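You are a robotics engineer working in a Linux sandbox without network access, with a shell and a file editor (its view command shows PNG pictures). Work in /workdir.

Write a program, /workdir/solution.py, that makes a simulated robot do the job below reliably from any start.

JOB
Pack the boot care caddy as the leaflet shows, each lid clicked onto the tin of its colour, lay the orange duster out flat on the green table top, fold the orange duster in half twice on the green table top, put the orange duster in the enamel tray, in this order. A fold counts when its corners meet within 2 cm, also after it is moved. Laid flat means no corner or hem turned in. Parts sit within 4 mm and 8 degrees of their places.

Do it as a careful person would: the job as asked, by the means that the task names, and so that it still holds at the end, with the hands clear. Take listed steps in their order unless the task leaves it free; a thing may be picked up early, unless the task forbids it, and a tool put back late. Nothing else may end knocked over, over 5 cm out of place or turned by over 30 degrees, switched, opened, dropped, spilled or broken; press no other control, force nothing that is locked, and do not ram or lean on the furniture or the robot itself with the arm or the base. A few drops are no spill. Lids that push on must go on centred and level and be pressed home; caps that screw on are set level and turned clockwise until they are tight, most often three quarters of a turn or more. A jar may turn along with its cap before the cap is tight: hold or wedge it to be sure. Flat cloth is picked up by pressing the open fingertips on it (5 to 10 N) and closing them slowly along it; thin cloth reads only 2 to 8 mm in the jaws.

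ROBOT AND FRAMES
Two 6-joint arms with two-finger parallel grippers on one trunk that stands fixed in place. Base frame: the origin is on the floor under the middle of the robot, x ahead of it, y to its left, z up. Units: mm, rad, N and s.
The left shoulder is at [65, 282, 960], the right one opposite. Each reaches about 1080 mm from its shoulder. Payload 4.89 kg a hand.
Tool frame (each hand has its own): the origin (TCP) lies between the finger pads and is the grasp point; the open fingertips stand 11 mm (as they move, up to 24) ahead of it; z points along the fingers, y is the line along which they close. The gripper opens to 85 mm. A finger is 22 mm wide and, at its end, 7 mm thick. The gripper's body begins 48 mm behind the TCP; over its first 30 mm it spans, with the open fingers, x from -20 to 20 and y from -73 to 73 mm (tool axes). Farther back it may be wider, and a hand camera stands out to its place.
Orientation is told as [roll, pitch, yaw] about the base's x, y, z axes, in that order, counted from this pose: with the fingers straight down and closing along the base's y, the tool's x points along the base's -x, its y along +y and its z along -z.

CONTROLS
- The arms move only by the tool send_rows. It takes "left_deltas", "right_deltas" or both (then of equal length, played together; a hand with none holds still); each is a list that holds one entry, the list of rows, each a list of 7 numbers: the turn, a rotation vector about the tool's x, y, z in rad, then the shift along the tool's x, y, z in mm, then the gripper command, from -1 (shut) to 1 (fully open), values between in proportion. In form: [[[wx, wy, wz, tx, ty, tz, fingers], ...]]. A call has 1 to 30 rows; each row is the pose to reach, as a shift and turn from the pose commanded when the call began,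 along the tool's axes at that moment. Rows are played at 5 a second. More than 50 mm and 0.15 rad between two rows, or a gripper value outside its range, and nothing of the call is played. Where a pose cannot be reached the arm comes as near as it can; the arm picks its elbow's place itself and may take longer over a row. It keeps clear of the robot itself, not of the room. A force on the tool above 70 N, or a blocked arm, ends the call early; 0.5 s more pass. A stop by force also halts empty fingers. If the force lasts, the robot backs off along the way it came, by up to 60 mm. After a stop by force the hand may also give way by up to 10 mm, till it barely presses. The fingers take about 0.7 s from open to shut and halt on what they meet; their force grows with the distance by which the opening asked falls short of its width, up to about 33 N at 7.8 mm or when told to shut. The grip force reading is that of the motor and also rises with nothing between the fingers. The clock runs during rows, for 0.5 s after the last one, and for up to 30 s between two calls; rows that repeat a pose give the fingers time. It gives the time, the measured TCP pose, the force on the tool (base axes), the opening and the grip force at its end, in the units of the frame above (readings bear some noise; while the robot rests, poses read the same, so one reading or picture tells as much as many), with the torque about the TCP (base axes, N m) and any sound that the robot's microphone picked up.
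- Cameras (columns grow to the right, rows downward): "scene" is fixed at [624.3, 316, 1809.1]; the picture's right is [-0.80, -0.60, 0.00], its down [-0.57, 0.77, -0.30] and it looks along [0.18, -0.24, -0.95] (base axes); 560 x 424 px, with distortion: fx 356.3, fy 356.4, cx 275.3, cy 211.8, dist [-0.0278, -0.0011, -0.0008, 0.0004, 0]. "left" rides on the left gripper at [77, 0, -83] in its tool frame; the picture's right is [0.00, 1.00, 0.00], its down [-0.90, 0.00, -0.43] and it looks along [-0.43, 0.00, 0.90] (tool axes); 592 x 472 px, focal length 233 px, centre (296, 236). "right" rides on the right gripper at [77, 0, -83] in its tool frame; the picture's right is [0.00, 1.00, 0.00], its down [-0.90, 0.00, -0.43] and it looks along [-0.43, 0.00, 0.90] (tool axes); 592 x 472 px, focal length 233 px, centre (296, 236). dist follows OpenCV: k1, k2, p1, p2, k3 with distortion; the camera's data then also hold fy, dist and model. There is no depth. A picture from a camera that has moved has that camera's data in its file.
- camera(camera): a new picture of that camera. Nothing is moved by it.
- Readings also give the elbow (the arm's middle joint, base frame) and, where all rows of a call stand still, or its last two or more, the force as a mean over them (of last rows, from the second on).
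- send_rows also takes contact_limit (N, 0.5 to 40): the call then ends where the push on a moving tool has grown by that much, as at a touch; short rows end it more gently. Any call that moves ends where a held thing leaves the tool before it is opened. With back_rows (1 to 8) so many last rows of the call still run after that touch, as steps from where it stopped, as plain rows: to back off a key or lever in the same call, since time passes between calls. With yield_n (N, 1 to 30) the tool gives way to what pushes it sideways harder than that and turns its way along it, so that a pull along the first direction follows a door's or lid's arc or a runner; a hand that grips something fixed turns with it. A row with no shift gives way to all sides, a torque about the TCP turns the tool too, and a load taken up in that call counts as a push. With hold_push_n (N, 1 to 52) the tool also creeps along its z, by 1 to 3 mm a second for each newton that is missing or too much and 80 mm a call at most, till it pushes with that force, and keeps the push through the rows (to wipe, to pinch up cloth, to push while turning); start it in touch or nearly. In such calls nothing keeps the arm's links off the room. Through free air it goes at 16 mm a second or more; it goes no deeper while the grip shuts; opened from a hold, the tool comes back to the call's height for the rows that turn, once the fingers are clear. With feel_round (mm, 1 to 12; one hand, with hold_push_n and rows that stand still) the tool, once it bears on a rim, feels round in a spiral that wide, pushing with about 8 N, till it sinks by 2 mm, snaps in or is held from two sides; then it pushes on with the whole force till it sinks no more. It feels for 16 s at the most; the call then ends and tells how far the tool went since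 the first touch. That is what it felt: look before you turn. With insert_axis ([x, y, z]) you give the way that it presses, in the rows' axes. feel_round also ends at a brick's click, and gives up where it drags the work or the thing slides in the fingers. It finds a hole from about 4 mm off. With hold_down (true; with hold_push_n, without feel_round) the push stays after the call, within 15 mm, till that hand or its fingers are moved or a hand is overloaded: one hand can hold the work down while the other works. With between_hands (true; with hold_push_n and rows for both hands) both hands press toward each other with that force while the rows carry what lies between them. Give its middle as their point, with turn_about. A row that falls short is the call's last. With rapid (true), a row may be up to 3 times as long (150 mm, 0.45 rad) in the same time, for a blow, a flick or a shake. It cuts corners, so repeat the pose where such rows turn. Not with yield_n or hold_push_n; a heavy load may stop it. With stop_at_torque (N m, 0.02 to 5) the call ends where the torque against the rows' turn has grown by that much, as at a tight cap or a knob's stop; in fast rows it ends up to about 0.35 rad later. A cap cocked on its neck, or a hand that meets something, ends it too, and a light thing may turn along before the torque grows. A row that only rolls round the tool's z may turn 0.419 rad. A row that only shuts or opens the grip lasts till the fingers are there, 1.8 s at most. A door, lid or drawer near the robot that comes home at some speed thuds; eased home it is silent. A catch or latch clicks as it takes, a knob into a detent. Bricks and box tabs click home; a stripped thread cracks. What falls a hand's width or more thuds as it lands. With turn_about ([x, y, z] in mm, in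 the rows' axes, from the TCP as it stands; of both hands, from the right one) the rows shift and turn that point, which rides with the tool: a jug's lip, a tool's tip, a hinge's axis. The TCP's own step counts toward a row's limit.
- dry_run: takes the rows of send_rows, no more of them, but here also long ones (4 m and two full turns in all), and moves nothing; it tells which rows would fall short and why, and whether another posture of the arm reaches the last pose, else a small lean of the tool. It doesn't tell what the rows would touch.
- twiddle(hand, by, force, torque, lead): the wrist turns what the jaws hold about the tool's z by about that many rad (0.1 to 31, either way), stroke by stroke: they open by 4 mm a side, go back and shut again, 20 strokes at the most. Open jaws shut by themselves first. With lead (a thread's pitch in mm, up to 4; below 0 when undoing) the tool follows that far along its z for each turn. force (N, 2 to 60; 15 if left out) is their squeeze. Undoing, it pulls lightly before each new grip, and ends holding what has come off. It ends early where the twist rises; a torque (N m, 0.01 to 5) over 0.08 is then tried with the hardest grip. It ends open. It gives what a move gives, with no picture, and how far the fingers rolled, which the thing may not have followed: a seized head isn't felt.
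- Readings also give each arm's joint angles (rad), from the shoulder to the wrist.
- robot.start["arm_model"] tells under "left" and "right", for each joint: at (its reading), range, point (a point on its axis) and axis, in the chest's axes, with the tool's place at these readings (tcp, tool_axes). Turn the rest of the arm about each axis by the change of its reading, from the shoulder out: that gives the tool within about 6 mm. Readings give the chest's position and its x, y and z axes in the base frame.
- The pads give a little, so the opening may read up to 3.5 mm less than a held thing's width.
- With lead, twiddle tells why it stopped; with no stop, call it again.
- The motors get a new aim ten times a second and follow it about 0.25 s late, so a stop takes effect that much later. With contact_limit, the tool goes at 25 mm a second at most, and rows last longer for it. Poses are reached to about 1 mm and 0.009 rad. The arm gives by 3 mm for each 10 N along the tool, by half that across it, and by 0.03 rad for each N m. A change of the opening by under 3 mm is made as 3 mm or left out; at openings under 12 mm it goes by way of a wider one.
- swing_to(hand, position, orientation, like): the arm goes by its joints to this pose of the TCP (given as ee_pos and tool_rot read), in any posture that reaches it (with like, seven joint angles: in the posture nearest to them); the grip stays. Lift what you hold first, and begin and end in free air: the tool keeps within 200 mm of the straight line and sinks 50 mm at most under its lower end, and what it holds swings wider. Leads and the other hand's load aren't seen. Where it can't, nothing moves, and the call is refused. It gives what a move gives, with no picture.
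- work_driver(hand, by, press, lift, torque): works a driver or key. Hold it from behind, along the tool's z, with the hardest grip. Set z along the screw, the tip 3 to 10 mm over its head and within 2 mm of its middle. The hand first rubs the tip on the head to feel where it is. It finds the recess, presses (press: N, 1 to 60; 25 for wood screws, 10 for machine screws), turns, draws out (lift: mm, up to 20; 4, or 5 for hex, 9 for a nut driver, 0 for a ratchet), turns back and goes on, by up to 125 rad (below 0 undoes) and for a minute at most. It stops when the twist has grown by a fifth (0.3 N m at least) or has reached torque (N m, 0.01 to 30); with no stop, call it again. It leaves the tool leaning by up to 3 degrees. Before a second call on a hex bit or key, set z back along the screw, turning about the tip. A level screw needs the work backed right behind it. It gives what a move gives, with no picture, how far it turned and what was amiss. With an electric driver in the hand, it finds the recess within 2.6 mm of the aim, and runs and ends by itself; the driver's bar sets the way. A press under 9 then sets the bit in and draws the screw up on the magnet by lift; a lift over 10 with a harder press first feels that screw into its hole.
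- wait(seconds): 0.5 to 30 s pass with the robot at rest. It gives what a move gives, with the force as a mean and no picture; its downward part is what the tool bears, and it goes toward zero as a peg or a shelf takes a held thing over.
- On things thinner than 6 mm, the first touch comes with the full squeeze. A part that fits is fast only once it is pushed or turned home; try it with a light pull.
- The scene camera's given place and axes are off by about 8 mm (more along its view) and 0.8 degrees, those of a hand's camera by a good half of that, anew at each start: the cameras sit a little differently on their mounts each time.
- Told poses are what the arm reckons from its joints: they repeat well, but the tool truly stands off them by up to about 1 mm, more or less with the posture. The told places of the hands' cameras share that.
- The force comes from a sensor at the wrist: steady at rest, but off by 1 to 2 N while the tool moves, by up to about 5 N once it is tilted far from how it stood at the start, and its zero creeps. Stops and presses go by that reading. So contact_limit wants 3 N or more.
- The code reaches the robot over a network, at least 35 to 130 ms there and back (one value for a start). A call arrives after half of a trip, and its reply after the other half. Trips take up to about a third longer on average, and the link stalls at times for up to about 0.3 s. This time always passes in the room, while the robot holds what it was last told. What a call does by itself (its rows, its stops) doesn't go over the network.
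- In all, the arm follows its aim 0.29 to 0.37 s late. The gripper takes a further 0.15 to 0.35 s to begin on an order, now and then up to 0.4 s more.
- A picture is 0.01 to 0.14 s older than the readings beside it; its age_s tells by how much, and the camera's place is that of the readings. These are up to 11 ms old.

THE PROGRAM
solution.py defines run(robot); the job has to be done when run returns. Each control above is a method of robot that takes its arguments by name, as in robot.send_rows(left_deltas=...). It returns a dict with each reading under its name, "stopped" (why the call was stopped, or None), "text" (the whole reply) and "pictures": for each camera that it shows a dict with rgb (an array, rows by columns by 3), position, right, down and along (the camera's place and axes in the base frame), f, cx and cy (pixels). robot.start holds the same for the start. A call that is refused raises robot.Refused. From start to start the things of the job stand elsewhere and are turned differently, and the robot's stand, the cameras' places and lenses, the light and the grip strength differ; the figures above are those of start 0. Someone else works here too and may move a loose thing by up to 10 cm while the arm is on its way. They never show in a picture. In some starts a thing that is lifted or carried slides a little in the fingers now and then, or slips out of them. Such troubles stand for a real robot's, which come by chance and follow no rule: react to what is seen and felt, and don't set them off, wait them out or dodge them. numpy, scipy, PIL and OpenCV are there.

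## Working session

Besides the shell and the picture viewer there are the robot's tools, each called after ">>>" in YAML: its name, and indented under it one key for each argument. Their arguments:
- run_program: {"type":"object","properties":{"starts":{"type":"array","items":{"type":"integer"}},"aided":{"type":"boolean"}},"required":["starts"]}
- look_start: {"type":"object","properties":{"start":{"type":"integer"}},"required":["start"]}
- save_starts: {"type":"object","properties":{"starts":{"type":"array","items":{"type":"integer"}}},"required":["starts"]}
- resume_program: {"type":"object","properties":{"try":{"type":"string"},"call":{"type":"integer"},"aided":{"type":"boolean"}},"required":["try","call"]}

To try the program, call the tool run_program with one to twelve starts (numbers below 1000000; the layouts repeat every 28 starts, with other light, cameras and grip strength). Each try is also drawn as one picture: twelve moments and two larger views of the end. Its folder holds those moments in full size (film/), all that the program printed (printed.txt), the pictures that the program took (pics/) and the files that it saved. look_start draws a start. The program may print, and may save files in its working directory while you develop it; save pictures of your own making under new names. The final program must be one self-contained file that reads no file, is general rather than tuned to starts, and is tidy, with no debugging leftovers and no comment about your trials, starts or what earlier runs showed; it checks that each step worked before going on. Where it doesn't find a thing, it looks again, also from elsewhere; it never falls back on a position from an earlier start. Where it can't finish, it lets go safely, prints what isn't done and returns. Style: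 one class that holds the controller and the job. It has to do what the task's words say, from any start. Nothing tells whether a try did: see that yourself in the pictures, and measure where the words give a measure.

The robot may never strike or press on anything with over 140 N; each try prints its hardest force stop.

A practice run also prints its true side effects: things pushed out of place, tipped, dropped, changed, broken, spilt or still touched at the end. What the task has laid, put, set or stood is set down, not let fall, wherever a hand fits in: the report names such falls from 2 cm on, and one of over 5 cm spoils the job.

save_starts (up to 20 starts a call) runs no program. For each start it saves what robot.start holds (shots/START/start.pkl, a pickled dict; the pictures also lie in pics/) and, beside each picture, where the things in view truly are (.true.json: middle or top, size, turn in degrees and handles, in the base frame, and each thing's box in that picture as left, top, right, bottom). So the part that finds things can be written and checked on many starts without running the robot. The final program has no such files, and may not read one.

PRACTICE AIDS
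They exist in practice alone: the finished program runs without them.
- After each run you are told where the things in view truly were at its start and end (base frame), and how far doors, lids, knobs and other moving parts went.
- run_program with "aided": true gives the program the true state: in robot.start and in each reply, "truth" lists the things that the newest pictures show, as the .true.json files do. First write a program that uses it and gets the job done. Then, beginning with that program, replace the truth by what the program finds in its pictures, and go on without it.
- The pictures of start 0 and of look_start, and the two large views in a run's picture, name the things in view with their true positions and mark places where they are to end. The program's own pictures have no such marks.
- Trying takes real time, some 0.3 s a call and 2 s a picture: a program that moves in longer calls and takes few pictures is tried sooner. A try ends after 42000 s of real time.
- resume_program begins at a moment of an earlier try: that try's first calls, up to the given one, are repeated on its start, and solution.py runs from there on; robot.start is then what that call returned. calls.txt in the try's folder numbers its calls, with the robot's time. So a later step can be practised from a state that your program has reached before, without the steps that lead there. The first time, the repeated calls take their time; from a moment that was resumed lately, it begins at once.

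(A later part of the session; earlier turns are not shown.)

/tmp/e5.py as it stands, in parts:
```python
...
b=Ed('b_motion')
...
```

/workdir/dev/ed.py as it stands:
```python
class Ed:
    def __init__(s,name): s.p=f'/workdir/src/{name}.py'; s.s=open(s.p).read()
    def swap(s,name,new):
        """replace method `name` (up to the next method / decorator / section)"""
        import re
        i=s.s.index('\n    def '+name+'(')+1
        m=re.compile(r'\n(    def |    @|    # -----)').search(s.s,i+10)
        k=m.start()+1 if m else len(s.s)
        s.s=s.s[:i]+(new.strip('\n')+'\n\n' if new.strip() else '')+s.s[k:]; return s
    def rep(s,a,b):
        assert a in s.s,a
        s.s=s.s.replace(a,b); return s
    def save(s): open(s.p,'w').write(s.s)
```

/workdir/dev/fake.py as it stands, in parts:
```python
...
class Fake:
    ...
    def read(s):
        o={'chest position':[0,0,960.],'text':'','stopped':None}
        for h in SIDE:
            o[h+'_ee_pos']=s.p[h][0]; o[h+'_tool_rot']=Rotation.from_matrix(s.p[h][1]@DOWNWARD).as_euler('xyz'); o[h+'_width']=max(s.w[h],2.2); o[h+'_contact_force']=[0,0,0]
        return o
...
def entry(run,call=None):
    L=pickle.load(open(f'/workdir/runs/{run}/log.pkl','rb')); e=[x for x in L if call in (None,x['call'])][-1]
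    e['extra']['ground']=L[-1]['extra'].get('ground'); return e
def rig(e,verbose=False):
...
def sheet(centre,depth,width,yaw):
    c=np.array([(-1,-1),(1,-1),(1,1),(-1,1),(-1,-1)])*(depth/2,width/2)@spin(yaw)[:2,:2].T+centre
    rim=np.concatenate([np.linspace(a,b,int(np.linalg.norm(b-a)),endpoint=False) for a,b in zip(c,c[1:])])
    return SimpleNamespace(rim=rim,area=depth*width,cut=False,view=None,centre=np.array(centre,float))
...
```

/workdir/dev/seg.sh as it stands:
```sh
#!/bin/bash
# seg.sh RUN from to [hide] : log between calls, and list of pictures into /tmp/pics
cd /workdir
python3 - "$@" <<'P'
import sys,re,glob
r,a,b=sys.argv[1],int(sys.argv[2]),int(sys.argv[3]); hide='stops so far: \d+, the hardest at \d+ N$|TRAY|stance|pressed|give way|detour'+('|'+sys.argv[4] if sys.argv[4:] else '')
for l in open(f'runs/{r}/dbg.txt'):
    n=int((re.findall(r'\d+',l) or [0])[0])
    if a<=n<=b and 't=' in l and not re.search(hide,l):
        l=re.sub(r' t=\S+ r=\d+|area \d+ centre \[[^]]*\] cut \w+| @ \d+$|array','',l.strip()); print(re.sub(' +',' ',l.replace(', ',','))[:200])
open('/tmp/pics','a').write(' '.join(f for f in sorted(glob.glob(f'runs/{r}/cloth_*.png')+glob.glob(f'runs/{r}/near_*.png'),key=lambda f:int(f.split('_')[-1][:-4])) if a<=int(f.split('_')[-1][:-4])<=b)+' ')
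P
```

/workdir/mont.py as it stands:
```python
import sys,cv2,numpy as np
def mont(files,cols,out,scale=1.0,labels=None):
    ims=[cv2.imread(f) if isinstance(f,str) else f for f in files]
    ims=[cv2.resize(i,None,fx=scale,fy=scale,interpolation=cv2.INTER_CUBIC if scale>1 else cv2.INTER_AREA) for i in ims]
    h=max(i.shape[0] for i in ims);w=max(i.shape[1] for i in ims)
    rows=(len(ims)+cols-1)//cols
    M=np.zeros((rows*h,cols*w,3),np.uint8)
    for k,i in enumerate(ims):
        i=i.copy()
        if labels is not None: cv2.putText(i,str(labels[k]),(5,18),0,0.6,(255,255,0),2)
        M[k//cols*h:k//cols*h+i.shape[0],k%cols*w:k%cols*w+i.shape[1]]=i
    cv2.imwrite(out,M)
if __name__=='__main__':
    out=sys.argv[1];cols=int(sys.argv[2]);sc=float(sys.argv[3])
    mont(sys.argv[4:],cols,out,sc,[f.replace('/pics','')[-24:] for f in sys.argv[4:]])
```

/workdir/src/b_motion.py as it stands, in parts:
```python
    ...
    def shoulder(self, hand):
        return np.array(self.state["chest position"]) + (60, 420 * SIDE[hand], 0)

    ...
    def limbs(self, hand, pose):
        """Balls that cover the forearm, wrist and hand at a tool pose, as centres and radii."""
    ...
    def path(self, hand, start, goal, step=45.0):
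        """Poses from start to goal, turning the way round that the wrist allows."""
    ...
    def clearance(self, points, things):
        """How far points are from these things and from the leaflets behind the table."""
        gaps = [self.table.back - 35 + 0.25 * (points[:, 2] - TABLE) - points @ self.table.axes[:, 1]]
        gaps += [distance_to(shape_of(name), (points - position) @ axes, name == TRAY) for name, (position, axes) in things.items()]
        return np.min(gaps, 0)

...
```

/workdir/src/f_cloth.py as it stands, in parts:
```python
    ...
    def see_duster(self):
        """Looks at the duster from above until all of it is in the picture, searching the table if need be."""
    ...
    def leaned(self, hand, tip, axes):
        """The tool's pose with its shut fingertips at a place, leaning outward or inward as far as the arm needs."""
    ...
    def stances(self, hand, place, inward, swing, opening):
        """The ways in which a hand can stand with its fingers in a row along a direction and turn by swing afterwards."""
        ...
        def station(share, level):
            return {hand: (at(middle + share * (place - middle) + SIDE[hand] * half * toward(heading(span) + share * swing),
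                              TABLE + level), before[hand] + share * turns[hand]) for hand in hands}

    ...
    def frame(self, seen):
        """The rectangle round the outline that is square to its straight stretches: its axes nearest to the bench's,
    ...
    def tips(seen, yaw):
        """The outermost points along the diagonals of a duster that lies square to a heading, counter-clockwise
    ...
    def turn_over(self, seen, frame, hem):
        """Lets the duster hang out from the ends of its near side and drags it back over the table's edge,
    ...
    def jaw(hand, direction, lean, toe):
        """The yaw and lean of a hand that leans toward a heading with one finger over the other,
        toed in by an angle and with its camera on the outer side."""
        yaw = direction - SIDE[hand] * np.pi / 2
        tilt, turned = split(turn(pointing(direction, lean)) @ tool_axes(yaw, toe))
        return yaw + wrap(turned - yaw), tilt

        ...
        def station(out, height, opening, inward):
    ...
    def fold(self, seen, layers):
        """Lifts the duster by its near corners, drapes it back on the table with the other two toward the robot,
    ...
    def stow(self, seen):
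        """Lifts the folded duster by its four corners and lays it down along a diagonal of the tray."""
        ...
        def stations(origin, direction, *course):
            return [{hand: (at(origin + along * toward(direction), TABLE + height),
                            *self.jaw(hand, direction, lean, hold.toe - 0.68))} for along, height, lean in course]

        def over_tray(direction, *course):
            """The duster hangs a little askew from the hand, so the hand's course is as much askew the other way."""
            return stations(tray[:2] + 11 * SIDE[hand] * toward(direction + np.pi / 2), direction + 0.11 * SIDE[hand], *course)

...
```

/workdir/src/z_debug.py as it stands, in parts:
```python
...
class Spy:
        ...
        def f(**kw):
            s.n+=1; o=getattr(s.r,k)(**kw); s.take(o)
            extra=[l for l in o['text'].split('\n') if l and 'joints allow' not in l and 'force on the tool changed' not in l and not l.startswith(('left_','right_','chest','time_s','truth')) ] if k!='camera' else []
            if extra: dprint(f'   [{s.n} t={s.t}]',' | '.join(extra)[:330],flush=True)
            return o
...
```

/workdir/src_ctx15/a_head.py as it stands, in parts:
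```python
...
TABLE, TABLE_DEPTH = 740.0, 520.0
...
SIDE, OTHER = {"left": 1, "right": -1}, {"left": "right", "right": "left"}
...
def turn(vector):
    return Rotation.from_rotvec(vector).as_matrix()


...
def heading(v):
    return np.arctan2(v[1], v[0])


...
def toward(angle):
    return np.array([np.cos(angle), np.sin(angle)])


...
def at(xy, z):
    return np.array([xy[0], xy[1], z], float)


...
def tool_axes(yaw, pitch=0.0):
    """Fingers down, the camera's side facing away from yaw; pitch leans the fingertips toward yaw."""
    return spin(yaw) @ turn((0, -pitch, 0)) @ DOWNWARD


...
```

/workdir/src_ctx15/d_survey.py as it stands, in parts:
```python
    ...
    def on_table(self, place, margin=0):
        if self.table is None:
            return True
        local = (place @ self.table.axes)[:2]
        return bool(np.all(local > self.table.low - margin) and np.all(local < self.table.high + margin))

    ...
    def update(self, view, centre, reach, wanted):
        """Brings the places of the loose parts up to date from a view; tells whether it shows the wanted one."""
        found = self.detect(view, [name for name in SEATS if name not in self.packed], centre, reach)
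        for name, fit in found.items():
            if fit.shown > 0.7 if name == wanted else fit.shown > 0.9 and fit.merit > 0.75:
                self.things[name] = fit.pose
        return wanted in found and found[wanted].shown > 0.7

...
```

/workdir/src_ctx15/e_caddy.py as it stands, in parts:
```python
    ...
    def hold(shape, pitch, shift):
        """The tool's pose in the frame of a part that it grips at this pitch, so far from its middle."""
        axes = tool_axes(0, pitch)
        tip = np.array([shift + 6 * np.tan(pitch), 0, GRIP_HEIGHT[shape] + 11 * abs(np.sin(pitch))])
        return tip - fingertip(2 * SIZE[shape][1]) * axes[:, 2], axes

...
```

>>> resume_program:
  try: "087_start380"
  call: 305
  aided: true

```text
start 380: the program ran to its end; ended at 749 s after 72 calls; force stops 0; side effects: none; picture: runs/090_start380/film.png
truly, at the start (base frame, mm): boot care caddy middle [390.0, 502.0, 753.0], turned 174.0 degrees; black polish tin middle [329.0, 377.0, 757.0], turned -131.0 degrees; red polish tin middle [705.0, 268.0, 757.0], turned -172.0 degrees; green polish tin middle [361.0, 247.0, 757.0], turned -103.0 degrees; black shoe brush middle [572.0, 257.0, 757.0], turned 99.0 degrees; yellow shoe brush middle [359.0, 309.0, 757.0], turned -3.0 degrees; leather oil bottle middle [648.0, 386.0, 777.0], turned -17.0 degrees; black tin lid middle [447.0, 171.0, 746.0], turned -31.0 degrees; red tin lid middle [318.0, 157.0, 746.0], turned 13.0 degrees; green tin lid middle [472.0, 321.0, 746.0], turned -122.0 degrees; orange duster middle [1020.0, 445.0, 762.0], its own corners [[944.0, 520.0, 744.0], [1028.0, 547.0, 751.0], [1024.0, 371.0, 762.0], [937.0, 374.0, 745.0]], 25% lying open; green table top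 top [960.0, 350.0, 740.0], turned 0.0 degrees; tray top [923.0, 227.0, 744.0], turned 7.0 degrees; leaflet middle [495.0, 684.0, 873.0], turned 0.0 degrees
truly, at the end (base frame, mm): boot care caddy middle [390.0, 501.0, 753.0], turned 174.0 degrees; black shoe brush middle [456.0, 530.0, 769.0], turned 174.0 degrees; black tin lid middle [479.0, 470.0, 783.0], turned 11.0 degrees; red tin lid middle [411.0, 477.0, 783.0], turned 68.0 degrees; green tin lid middle [343.0, 483.0, 783.0], turned -80.0 degrees; orange duster middle [918.0, 226.0, 749.0], its own corners [[847.0, 283.0, 764.0], [849.0, 287.0, 751.0], [838.0, 281.0, 749.0], [844.0, 293.0, 749.0]], 27% lying open; green table top top [960.0, 350.0, 740.0], turned 0.0 degrees; tray top [924.0, 227.0, 744.0], turned 7.0 degrees; enamel tray middle [924.0, 227.0, 752.0], turned 7.0 degrees
```

>>> resume_program:
  try: "087_start390"
  call: 314
  aided: true

```text
start 390: the program ran to its end; ended at 763 s after 72 calls; force stops 0; side effects: none; picture: runs/091_start390/film.png
truly, at the start (base frame, mm): boot care caddy middle [447.0, 510.0, 753.0], turned -149.0 degrees; black polish tin middle [256.0, 471.0, 757.0], turned 92.0 degrees; red polish tin middle [417.0, 298.0, 757.0], turned 1.0 degrees; green polish tin middle [250.0, 324.0, 757.0], turned -26.0 degrees; black shoe brush middle [545.0, 334.0, 757.0], turned 164.0 degrees; yellow shoe brush middle [367.0, 368.0, 757.0], turned 179.0 degrees; leather oil bottle middle [335.0, 318.0, 777.0], turned 123.0 degrees; black tin lid middle [524.0, 222.0, 746.0], turned 120.0 degrees; red tin lid middle [269.0, 226.0, 746.0], turned 165.0 degrees; green tin lid middle [410.0, 211.0, 746.0], turned 18.0 degrees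; orange duster middle [970.0, 499.0, 764.0], its own corners [[906.0, 569.0, 744.0], [968.0, 591.0, 744.0], [960.0, 415.0, 760.0], [877.0, 482.0, 744.0]], 26% lying open; green table top top [910.0, 400.0, 740.0], turned 0.0 degrees; tray top [957.0, 314.0, 744.0], turned 0.0 degrees; leaflet middle [445.0, 734.0, 873.0], turned 0.0 degrees
truly, at the end (base frame, mm): orange duster middle [957.0, 316.0, 751.0], its own corners [[888.0, 385.0, 750.0], [886.0, 384.0, 748.0], [890.0, 384.0, 747.0], [889.0, 387.0, 745.0]], 25% lying open; green table top top [910.0, 400.0, 740.0], turned 0.0 degrees; tray top [957.0, 314.0, 744.0], turned 0.0 degrees; enamel tray middle [957.0, 314.0, 752.0], turned 0.0 degrees; rusty toothed disc middle [1240.0, 430.0, 746.0], turned 0.0 degrees
```

```bash
cd /workdir; dev/sum.sh 090 091; rm -f /tmp/pics; dev/seg.sh 090_start380 0 99 'CLOTH|glided' 2>/dev/null; dev/seg.sh 091_start390 0 99 'CLOTH|glided' 2>/dev/null; python3 mont.py v/a.png 7 0.55 $(cat /tmp/pics)
```

```text
090_start380 [2:D2 0.53 [5, 11]] c3.2/2.8 [39:D3 0.26 max14] c4.4/0.0 [72:D4 0.27 max18] 

091_start390 [2:D2 0.5 [5, 10]] c2.9/3.1 [39:D3 0.27 max9] c4.7/0.0 [72:D4 0.25 max5] 

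2 frame 90.3 306 151 area 49.4 fill 0.958 blunt [4. 3.5 3.5 3.1] [84. 87. 79. 92.] 394
2 ROUND done 2 open 0.53 top 15.0 pairs [ 5. 11. 285. 289. 294. 298.]
2 present 299.94281938475416 [ -0.9 -34.8] -0.49999999999999434
12 present 299.94281938475416 [-0.9 -2.5] 0.0
12 clasp {'left': ([454.9, 83. ]),'right': ([569.8, 85.9])} {'left': 0.9999999999999998,'right': 1.25} 44
25 clasped left tip [455.2 83.3 744.2] F [-0.1 2.4 9.5] w 3.2 | right tip [569.7 86.3 740.9] F [-1.8 0.4 -0.6] w 2.8 |
30 shifts [([ 5.8,69.4]),([ 0.8,64.7])]
39 frame 90.8 154 156 area 25.3 fill 0.948 blunt [3.7 2.5 4.7 2.8] [87. 87. 81. 91.] 389
39 ROUND done 3 open 0.26 top 20.0 pairs [ 3. 9. 9. 12. 13. 14.]
41 present 153.34216926068171 [ -5. -65.2] -0.9999999999999887
51 present 153.34216926068171 [-0.8 0.2] 0.0
51 clasp {'left': ([452.2, 83.7])} {'left': 1.0999999999999999} 44
62 clasped left tip [452.7 84.3 745.3] F [-1. 3.2 12.5] w 4.4 | right tip [ 457.4 -419.7 1006.3] F [-0.2 0.3 0.7] w 0.0 |
62 stow [ 44.8 -38.4] 2.739432957155656
72 frame 94.8 158 156 area 26.2 fill 0.951 blunt [1.8 2.1 3.6 6.1] [100. 86. 84. 93.] -11
72 ROUND done 4 open 0.27 top 26.0 pairs [ 8. 13. 13. 14. 18. 18.]
72 DONE 4
2 frame 90.5 310 156 area 50.9 fill 0.945 blunt [2. 2.6 2.9 3.9] [90. 82. 83. 88.] 399
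2 ROUND done 2 open 0.5 top 17.0 pairs [ 5. 10. 291. 291. 291. 291.]
2 present 299.7169079982404 [ -1.2 -38.8] -0.49999999999999434
12 present 299.7169079982404 [-1.4 -3.4] 0.49999999999999434
12 clasp {'left': ([475.2,132.9]),'right': ([597.1,136.2])} {'left': 0.9499999999999997,'right': 1.25} 44
25 clasped left tip [475.5 133.5 744.3] F [ 1.9 2.4 10.2] w 2.9 | right tip [596.9 136.3 741.9] F [0.4 4.8 0.4] w 3.1 |
30 shifts [([ 2.4,68.4])]
39 frame 90.0 156 157 area 26.4 fill 0.968 blunt [4. 2.9 2.6 2. ] [91. 83. 86. 92.] 395
39 ROUND done 3 open 0.27 top 18.0 pairs [2. 7. 8. 8. 9. 9.]
41 present 155.9302408014583 [ -3.6 -63.7] 0.0
51 present 155.9302408014583 [-0.2 0. ] 0.0
51 clasp {'left': ([474.4,133.6])} {'left': 0.9999999999999998} 44
62 clasped left tip [474.5 133.8 744.4] F [1.1 1.8 7.9] w 4.7 | right tip [ 459.3 -419.4 1004.9] F [ 0.3 -0.3 -0.4] w 0.0 |
62 stow [ 45. -45.4] 2.7173584082455617
[66 t=752.3] the left forearm leant on something,up to 8 N
72 frame 88.0 158 156 area 25.2 fill 0.92 blunt [1.4 2.3 3.6 3.6] [99. 90. 86. 93.] -12
72 ROUND done 4 open 0.25 top 28.0 pairs [3. 4. 4. 4. 5. 5.]
72 DONE 4
```

View /workdir/v/a.png

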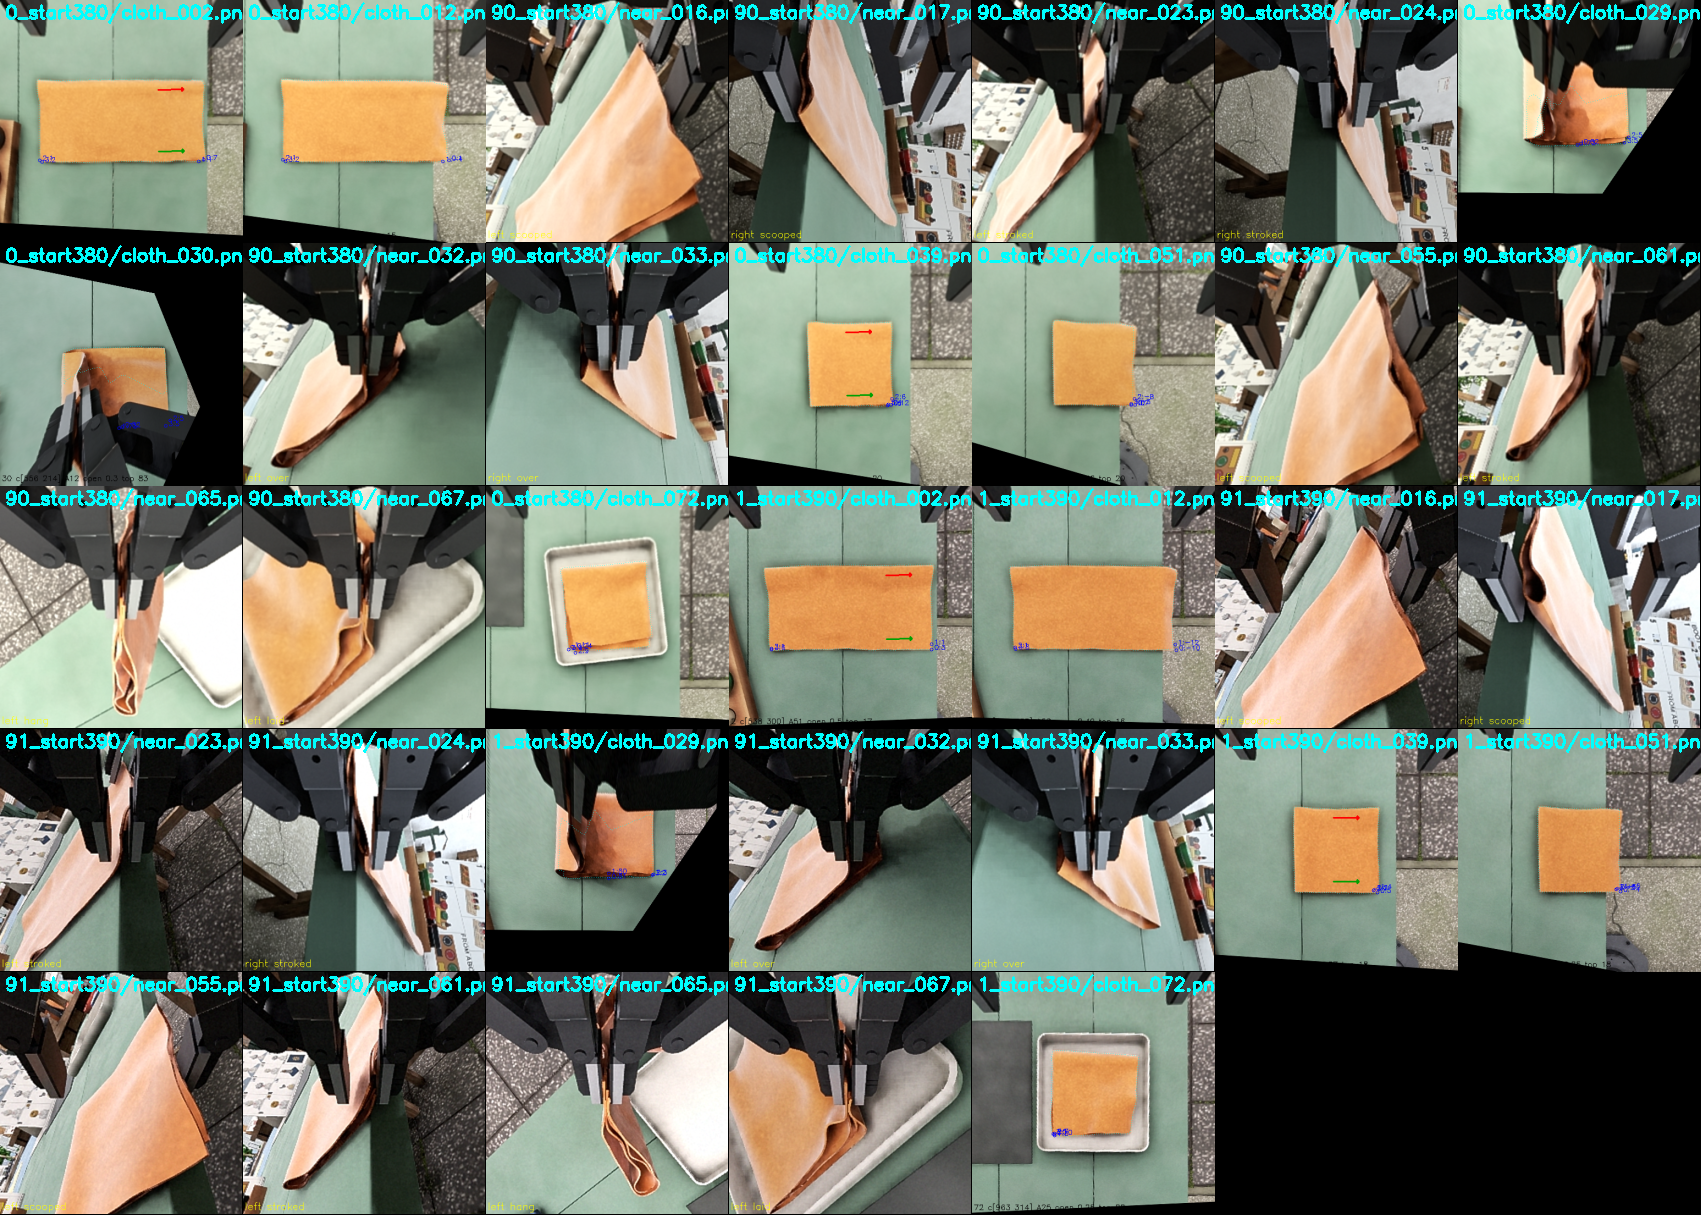

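```bash
cd /workdir; grep "leant\|knock\|bump" runs/0[5-9]*/dbg.txt | cut -c1-200; cat > dev/t65.py <<'P'
import sys; sys.path.insert(0,'/workdir/dev')
from fake import *
for run in ['087_start380','087_start390','087_start371','087_start395','087_start364','087_start374']:
    e=entry(run); j,f,_=rig(e); b=j.bench; a=heading(b.ahead); j.dbg_peek=lambda *a:None
    j.P=lambda *a:a[0] in('stow',) and print('    ',a[0],*a[-2:])
    rec=[]
    def hard(h,p,m):
        c,r=j.limbs(h,p); k=np.r_[0:32,40:48]; c,r=c[k],r[k]
        z=c[:,2]-r-TABLE+1000*~np.array([j.on_table(q,-40) for q in c]); g=j.clearance(c,j.things)-r
        rec.append((z.min(),z.argmin(),g.min(),g.argmin(),c[z.argmin()],c[g.argmin()],h,f.calls)); return True
    f.j=SimpleNamespace(reaches=hard,posture=j.posture,gap=j.gap)
    j.see_tray=lambda v:None
    print(run,b.edge)
    for name,dep,wid,w in(('over',300,300,2),('f1',300,300,2),('f2',300,150,3),('stow',150,150,4)):
        f.p={h:(at(j.shoulder(h)+(400,0,0),TABLE+290),tool_axes(0)) for h in SIDE}; j.state.update(f.read())
        s=sheet(b.edge+(dep/2-28)*b.ahead,dep,wid,a); j.duster=s.centre; j.width=lambda h:w
        j.silhouette=lambda v,c,l=2:s if l==2 else sheet(s.centre+70*b.ahead,dep,wid,a)
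        j.see_duster(); rec.clear(); f.calls=0
        hem=SimpleNamespace(ends=j.tips(sheet(b.centre,300,300,a),a+np.pi)[0][:2],open=True)
        {'over':lambda:j.turn_over(sheet(b.centre,300,300,a),j.frame(s),hem),'f1':lambda:j.fold(s,1),'f2':lambda:j.fold(s,2),'stow':lambda:j.stow(s)}[name](); j.pinched={}
        m=min(rec,key=lambda r:r[0]); n=min(rec,key=lambda r:r[2])
        print('  ',name,f'table {m[0]:.0f} ball {m[1]} {m[4].round()} {m[6:]} things {n[2]:.0f} ball {n[3]} {n[5].round()} {n[6:]}')
P
python3 dev/t65.py
```

```text
runs/081_start352/dbg.txt:   [41 t=999.2] the left forearm leant on something, up to 7 N
runs/091_start390/dbg.txt:   [66 t=752.3] the left forearm leant on something, up to 8 N
087_start380 [512.27  90.05]
   over table 59 ball 31 [401. 157. 847.] ('left', 4) things 68 ball 31 [371. 361. 857.] ('left', 22)
   f1 table 82 ball 31 [349. 137. 870.] ('left', 13) things 107 ball 39 [712. -24. 777.] ('right', 9)
   f2 table 66 ball 39 [343. 133. 838.] ('left', 13) things 161 ball 39 [653.  64. 811.] ('right', 13)
     stow [ 44.83 -38.43] 2.7324626028970336
   stow table 8 ball 16 [589. 299. 796.] ('left', 12) things 26 ball 31 [783. 281. 831.] ('left', 12)
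087_start390 [535.9  140.18]
   over table 58 ball 31 [624. 361. 846.] ('right', 21) things 54 ball 31 [386. 414. 856.] ('left', 22)
   f1 table 78 ball 39 [298. 188. 850.] ('left', 13) things 95 ball 39 [738. 106. 816.] ('right', 13)
   f2 table 67 ball 39 [366. 184. 839.] ('left', 13) things 146 ball 39 [677.  48. 762.] ('right', 3)
     stow [ 45.04 -45.42] 2.7105854224856527
   stow table 10 ball 16 [630. 410. 798.] ('left', 12) things 3 ball 9 [608. 533. 820.] ('left', 12)
087_start371 [590.16 -33.87]
   over table 59 ball 31 [655.  77. 847.] ('left', 4) things 32 ball 31 [865. 127. 852.] ('left', 22)
   f1 table 79 ball 39 [638. 202. 851.] ('left', 13) things 35 ball 39 [ 576. -268.  801.] ('right', 13)
   f2 table 79 ball 39 [637. 127. 851.] ('left', 13) things 83 ball 39 [ 576. -193.  801.] ('right', 13)
     stow [44.82 54.01] 0.1603977510439023
   stow table 46 ball 31 [ 638. -485.  834.] ('right', 13) things 27 ball 31 [ 638. -485.  834.] ('right', 13)
087_start395 [590.06  36.18]
   over table 59 ball 39 [ 849. -200.  831.] ('right', 20) things 38 ball 39 [ 822. -200.  835.] ('right', 20)
   f1 table 79 ball 39 [ 637. -200.  851.] ('right', 13) things 26 ball 39 [ 579. -200.  799.] ('right', 13)
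   f2 table 79 ball 39 [ 637. -125.  851.] ('right', 13) things 32 ball 39 [ 579. -125.  799.] ('right', 13)
     stow [45.02 38.96] 0.10573359893265355
   stow table 84 ball 39 [ 630. -374.  856.] ('right', 12) things 27 ball 31 [ 584. -315.  834.] ('right', 12)
087_start364 [591.  52.]
   over table 58 ball 39 [ 851. -185.  830.] ('right', 21) things 36 ball 31 [858. 210. 848.] ('left', 21)
   f1 table 79 ball 39 [ 638. -185.  851.] ('right', 13) things 33 ball 39 [ 580. -185.  799.] ('right', 13)
   f2 table 79 ball 39 [ 638. -110.  851.] ('right', 13) things 38 ball 39 [ 580. -110.  799.] ('right', 13)
     stow [45.   40.05] 0.0863870116001415
   stow table 81 ball 39 [ 636. -370.  853.] ('right', 12) things 27 ball 31 [ 595. -307.  834.] ('right', 12)
087_start374 [591. -12.]
   over table 59 ball 31 [658.  99. 847.] ('left', 4) things 38 ball 39 [861. 224. 836.] ('left', 22)
   f1 table 80 ball 39 [637. 224. 852.] ('left', 13) things 58 ball 39 [ 613. -247.  840.] ('right', 13)
   f2 table 80 ball 39 [637. 149. 852.] ('left', 13) things 90 ball 39 [ 578. -172.  801.] ('right', 13)
     stow [45.  42.5] 0.0435649886759748
   stow table 50 ball 31 [ 632. -472.  838.] ('right', 13) things 25 ball 31 [ 629. -475.  834.] ('right', 13)
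```

View /workdir/runs/091_start390/film.png

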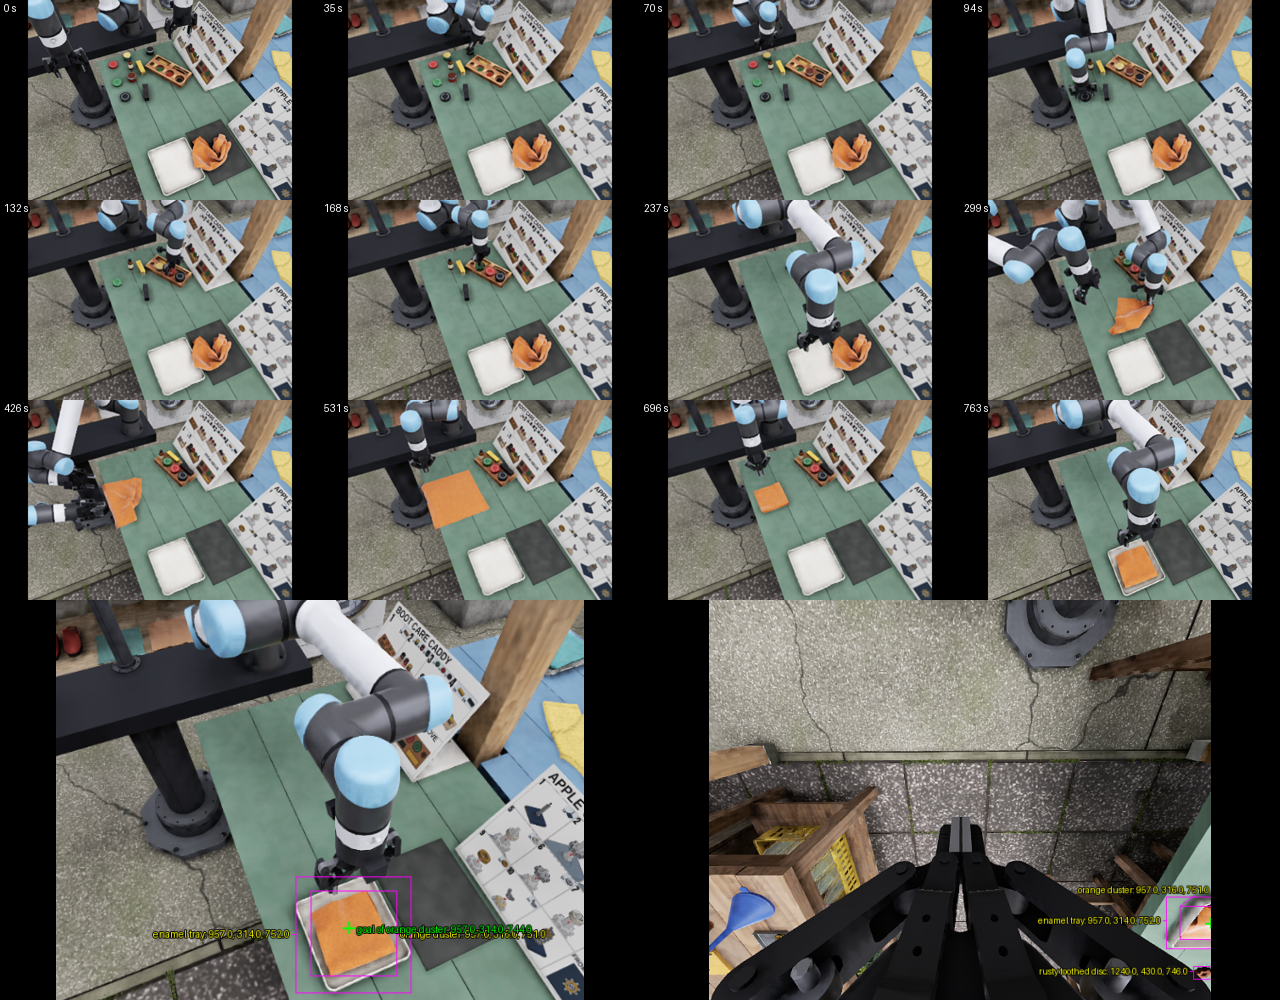

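```bash
cd /workdir; grep -n "limbs\|clearance\|reaches(" src/*.py | grep -v "def "; grep -n -A6 "def on_table" src/*.py; grep -n -B12 -A8 "limbs" src/e_fallen.py
```

```text
src/b_motion.py:75:        (left, left_radii), (right, right_radii) = (self.limbs(hand, poses.get(hand) or self.pose(hand)) for hand in SIDE)
src/b_motion.py:205:        gaps = self.clearance(pose[0] + local @ pose[1].T, near)
src/d_survey.py:14:            if self.reaches(hand, pose, 5):
src/e_caddy.py:22:                if self.reaches(hand, tool, 3) and self.reaches(hand, raised(tool, lift), 3):
src/e_caddy.py:133:            if self.reaches(self.packer, raised(pose, 20)):
src/e_fallen.py:91:        if tool[1][2, 2] > -0.42 or not all(self.reaches(self.packer, raised(tool, rise), 3) for rise in (0, 45)):
src/e_fallen.py:97:        centres, radii = self.limbs(self.packer, tool)
src/e_fallen.py:98:        if any((self.clearance(centres, things) < radii + 5)[:29]):
src/f_cloth.py:306:            if self.reaches(hand, pose, 6) and max(np.abs(rolls)) < 2.6 and np.ptp(rolls) < abs(swing) + 0.1 and room > 0:
src/f_cloth.py:829:            while leans[hand] > 0.9 and not all(self.reaches(hand, poses[hand]) for poses in lowest()):
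src/d_survey.py:48:    def on_table(self, place, margin=0):
src/d_survey.py-49-        if self.table is None:
src/d_survey.py-50-            return True
src/d_survey.py-51-        local = (place @ self.table.axes)[:2]
src/d_survey.py-52-        return bool(np.all(local > self.table.low - margin) and np.all(local < self.table.high + margin))
src/d_survey.py-53-
src/d_survey.py-54-    def calibrate(self, hand, sightings):
85-        far = np.linalg.norm(places - self.shoulder(self.packer)[:2], axis=-1)
86-        worth = np.minimum(room, 85) - 0.05 * np.linalg.norm(places - near[:2], axis=-1) - 0.3 * np.maximum(abs(far - 620) - 160, 0)
87-        return places.reshape(-1, 2)[worth.argmax()]
88-
89-    def awkwardness(self, tool, openings):
90-        """How badly a pose suits the hand at these openings; infinite if it is impossible."""
91-        if tool[1][2, 2] > -0.42 or not all(self.reaches(self.packer, raised(tool, rise), 3) for rise in (0, 45)):
92-            return np.inf
93-        things = {**self.things, "table top": (at(tool[0], TABLE - SIZE["top"][2]), np.eye(3))}
94-        room = min(self.room(tool, opening, things) for opening in openings)
95-        if room < 0:
96-            return np.inf
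97:        centres, radii = self.limbs(self.packer, tool)
98-        if any((self.clearance(centres, things) < radii + 5)[:29]):
99-            return np.inf
100-        return 20 * (1 + tool[1][2, 2]) - min(room, 8)
101-
102-    def grips_on(self, shape, middle, axes):
103-        """Ways to grip a part that lies anyhow, the best first, each with the axes that the part takes on in the jaws."""
104-        (half_x, half_y, height), chance, grips = SIZE[shape], np.random.default_rng(0), []
105-        shallowest, skew = (0, 0.8) if shape == "brush" else (4, 0.25)
```

```bash
cd /workdir; python3 - <<'P'
import sys; sys.path.insert(0,'dev')
from ed import Ed
b=Ed('b_motion')
b.rep('''    def room(self, pose, opening, things):''','''    def arm_room(self, hand, pose):
        """How far the forearm and the wrist stay from the table and all that stands on it."""
        centres, radii = self.limbs(hand, pose)
        return (np.minimum(self.clearance(centres, self.things), centres[:, 2] - TABLE) - radii)[:29].min()

    def room(self, pose, opening, things):''').save()
Ed('e_fallen').rep('''        if room < 0:
            return np.inf
        centres, radii = self.limbs(self.packer, tool)
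        if any((self.clearance(centres, things) < radii + 5)[:29]):
            return np.inf
''','''        if room < 0 or self.arm_room(self.packer, tool) < 10:
            return np.inf
''').save()
e=Ed('f_cloth')
e.rep('''        def stations(origin, direction, *course):
            return [{hand: (at(origin + along * toward(direction), TABLE + height),
                            *self.jaw(hand, direction, lean, hold.toe - 0.68))} for along, height, lean in course]
''','''        def station(origin, direction, along, height, lean):
            """The hand leans less than it should where its arm would come too low."""
            tip = at(origin + along * toward(direction), TABLE + height)
            yaw, tilt = self.jaw(hand, direction, lean, hold.toe - 0.68)
            if lean > 0.6 and self.arm_room(hand, self.leaned(hand, tip, turn(tilt) @ tool_axes(yaw))) < 30:
                return station(origin, direction, along, height, lean - 0.05)
            return {hand: (tip, yaw, tilt)}
''').rep('''            return stations(tray[:2] + 11 * SIDE[hand] * toward(direction + np.pi / 2), direction + 0.11 * SIDE[hand], *course)
''','''            origin = tray[:2] + 11 * SIDE[hand] * toward(direction + np.pi / 2)
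            return [station(origin, direction + 0.11 * SIDE[hand], *spot) for spot in course]
''').rep('''            for station in over_tray(direction, (100, 225, 0), (-64, 45, 1.1)):
                tip, yaw, tilt = station[hand]
''','''            for stances in over_tray(direction, (100, 225, 0), (-64, 45, 1.1)):
                tip, yaw, tilt = stances[hand]
''').rep('''*stations(hold.place, diagonal, (10, 60, 0.8), (60, 150, 0.3), (80, 225, 0)),''','''*(station(hold.place, diagonal, *spot) for spot in ((10, 60, 0.8), (60, 150, 0.3), (80, 225, 0))),''').save()
P
sed -i 's/k=np.r_\[0:32,40:48\]/k=np.r_[0:29]/' dev/t65.py; python3 dev/t65.py | grep -v "f1\|f2"; python3 dev/t64.py | grep "stow"; rm -f /tmp/pics; dev/seg.sh 087_start390 165 186 2>/dev/null;  dev/seg.sh 087_start390 388 409 2>/dev/null; grep "stance\|give way" runs/087_start390/dbg.txt | awk '($1>=165&&$1<=186)||($1>=388&&$1<=409)'; python3 mont.py v/a.png 3 0.9 $(cat /tmp/pics)
```

```text
087_start380 [512.27  90.05]
   over table 137 ball 28 [401. 157. 925.] ('left', 4) things 95 ball 8 [ 213.  494. 1012.] ('left', 21)
     stow [ 44.83 -38.43] 2.7324626028970336
   stow table 43 ball 16 [592. 291. 831.] ('left', 12) things 63 ball 8 [598. 438. 849.] ('left', 12)
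087_start390 [535.9  140.18]
   over table 127 ball 28 [595. 354. 915.] ('right', 22) things 82 ball 28 [373. 429. 923.] ('left', 21)
     stow [ 45.04 -45.42] 2.7105854224856527
   stow table 53 ball 16 [648. 395. 841.] ('left', 12) things 38 ball 8 [615. 541. 860.] ('left', 12)
087_start371 [590.16 -33.87]
   over table 130 ball 28 [881. 147. 918.] ('left', 20) things 86 ball 28 [883. 147. 918.] ('left', 21)
     stow [44.82 54.01] 0.1603977510439023
   stow table 187 ball 28 [ 634. -468.  975.] ('right', 13) things 92 ball 28 [ 583. -525.  873.] ('right', 13)
087_start395 [590.06  36.18]
   over table 130 ball 28 [ 880. -146.  918.] ('right', 20) things 89 ball 28 [883. 213. 919.] ('left', 21)
     stow [45.02 38.96] 0.10573359893265355
   stow table 253 ball 28 [ 647. -258. 1041.] ('right', 12) things 99 ball 28 [ 526. -335.  886.] ('right', 12)
087_start364 [591.  52.]
   over table 129 ball 28 [ 881. -131.  917.] ('right', 20) things 77 ball 28 [884. 227. 919.] ('left', 21)
     stow [45.   40.05] 0.0863870116001415
   stow table 237 ball 28 [ 638. -261. 1025.] ('right', 12) things 99 ball 28 [ 538. -328.  886.] ('right', 12)
087_start374 [591. -12.]
   over table 130 ball 28 [882. 168. 918.] ('left', 20) things 91 ball 28 [884. 168. 918.] ('left', 21)
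     stow [45.  42.5] 0.0435649886759748
   stow table 200 ball 28 [ 638. -451.  988.] ('right', 13) things 90 ball 28 [ 567. -503.  875.] ('right', 13)
     stow [ 44.83 -38.43] 2.7324626028970336
  stow: ok time 35s gap 158 cpu 0.8 
     stow [ 45.04 -45.42] 2.7105854224856527
  stow: ok time 34s gap 208 cpu 0.8 
     stow [ 44.96 -45.46] 2.72188294097303
  stow: ok time 35s gap 209 cpu 0.8 
     stow [44.82 54.01] 0.1603977510439023
  stow: ok time 38s gap 345 cpu 0.7 
     stow [45.02 38.96] 0.10573359893265355
  stow: ok time 37s gap 287 cpu 0.6 
165 edge points 230 143.98934108038637 90.00069119928163
165 edge 139.79556822919398 90.0415004388072 [120.8 133.1 140.2 140.8]
165 bench [535.9 140.2] 47.660622404181765 29.0406760434714
167 CLOTH open 0.26 top 809.0 [[906,569,744],[968,591,744],[960,415,760],[877,482,744]]
167 frame 69.0 201 180 area 28.0 fill 0.696 blunt [2.9 0.3 0.5 3.9] [102. 102. 124. 91.] 192
167 ROUND done 0 open 0.26 top 69.0 pairs [ 66. 92. 108. 142. 164. 177.]
167 steady -36.87123029535149 118.99053463600919
172 pinched left tip [930.9 454.5 744.7] F [-2.9 0.9 6.1] w 7.3 |
174 site 13.074256242199796 [696 512] 85.0415004388072
176 laid left tip [695.7 512.5 752. ] F [ 0. -1.7 0.7] w 3.1 |
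179 CLOTH open 0.36 top 784.0 [[663,372,741],[758,264,742],[591,385,741],[682,520,741]]
180 TROUBLE the hands cannot get at the duster 0 ['finish_duster','flatten','take_hem','pinch_trailing','pinch','touch_down']
185 CLOTH open 0.41 top 778.0 [[663,372,741],[758,264,741],[591,385,741],[688,562,742]]
185 frame 62.0 230 247 area 40.2 fill 0.637 blunt [1.4 3. 0.8 0.2] [ 89. 100. 111. 109.] 265
185 ROUND done 0 open 0.41 top 38.0 pairs [ 73. 144. 192. 202. 206. 306.]
185 side 62 187.2 0.5 188 False
185 side 152 86.7 0.1 200 False
185 side -118 121.1 0.2 234 False
185 side -28 181.1 0.5 139 False
185 SMOOTH wipe -28 swing -62 [-230.5 -100.6]
390 CLOTH open 0.52 top 748.0 [[392,198,741],[394,199,743],[689,222,743],[688,223,741]]
390 frame 94.5 153 305 area 50.0 fill 0.964 blunt [1.7 1.8 3.2 2.5] [93. 91. 83. 89.] 477
390 ROUND done 0 open 0.52 top 8.0 pairs [ 2. 3. 295. 296. 297. 298.]
390 steady 165.6110773317447 159.6297076619549
395 pinched left tip [484.7 225.9 741.7] F [-0.7 -0.7 8.4] w 3.9 |
397 site 13.074256242199796 [696 512] 85.0415004388072
399 laid left tip [694.5 512.9 754. ] F [ 1. -1.8 1.9] w 3.6 |
402 CLOTH open 0.2 top 776.0 [[693,449,758],[689,461,762],[685,367,748],[678,353,749]]
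403 TROUBLE the hands cannot get at the duster 0 ['finish_duster','flatten','take_hem','pinch_trailing','pinch','touch_down']
408 CLOTH open 0.22 top 789.0 [[678,447,760],[653,456,763],[685,369,748],[676,356,749]]
408 frame 81.5 206 130 area 22.4 fill 0.751 blunt [4. 2.2 3.4] [ 99. 91. 102.] 238
408 ROUND done 0 open 0.22 top 49.0 pairs [ 16. 27. 79. 92. 94. 104.]
408 steady 108.92050998266603 164.8556299186948
167 t=267 r=296 stance {'left': (63, 0)} 1
176 t=293 r=362 give way [ 0. -0.  0.] (np.True_, np.float64(110.0)) (np.True_, np.float64(110.0))
179 t=299 r=378 give way [ 0. -0.  0.] (np.True_, np.float64(106.78760745984678)) (np.True_, np.float64(106.78760745984678))
180 t=300 r=382 stance None None
185 t=310 r=396 stance {'left': (121, 0), 'right': (46, 30)} 24
390 t=788 r=1193 stance {'left': (-86, 0)} 1
399 t=815 r=1267 give way [ 0. -0.  0.] (np.True_, np.float64(110.0)) (np.True_, np.float64(110.0))
402 t=821 r=1293 give way [-2.5  0.   0. ] (np.True_, np.float64(70.38637088127054)) (np.True_, np.float64(39.84939466813677))
403 t=822 r=1301 stance None None
408 t=835 r=1322 stance {'left': (-52, 0)} 1
```

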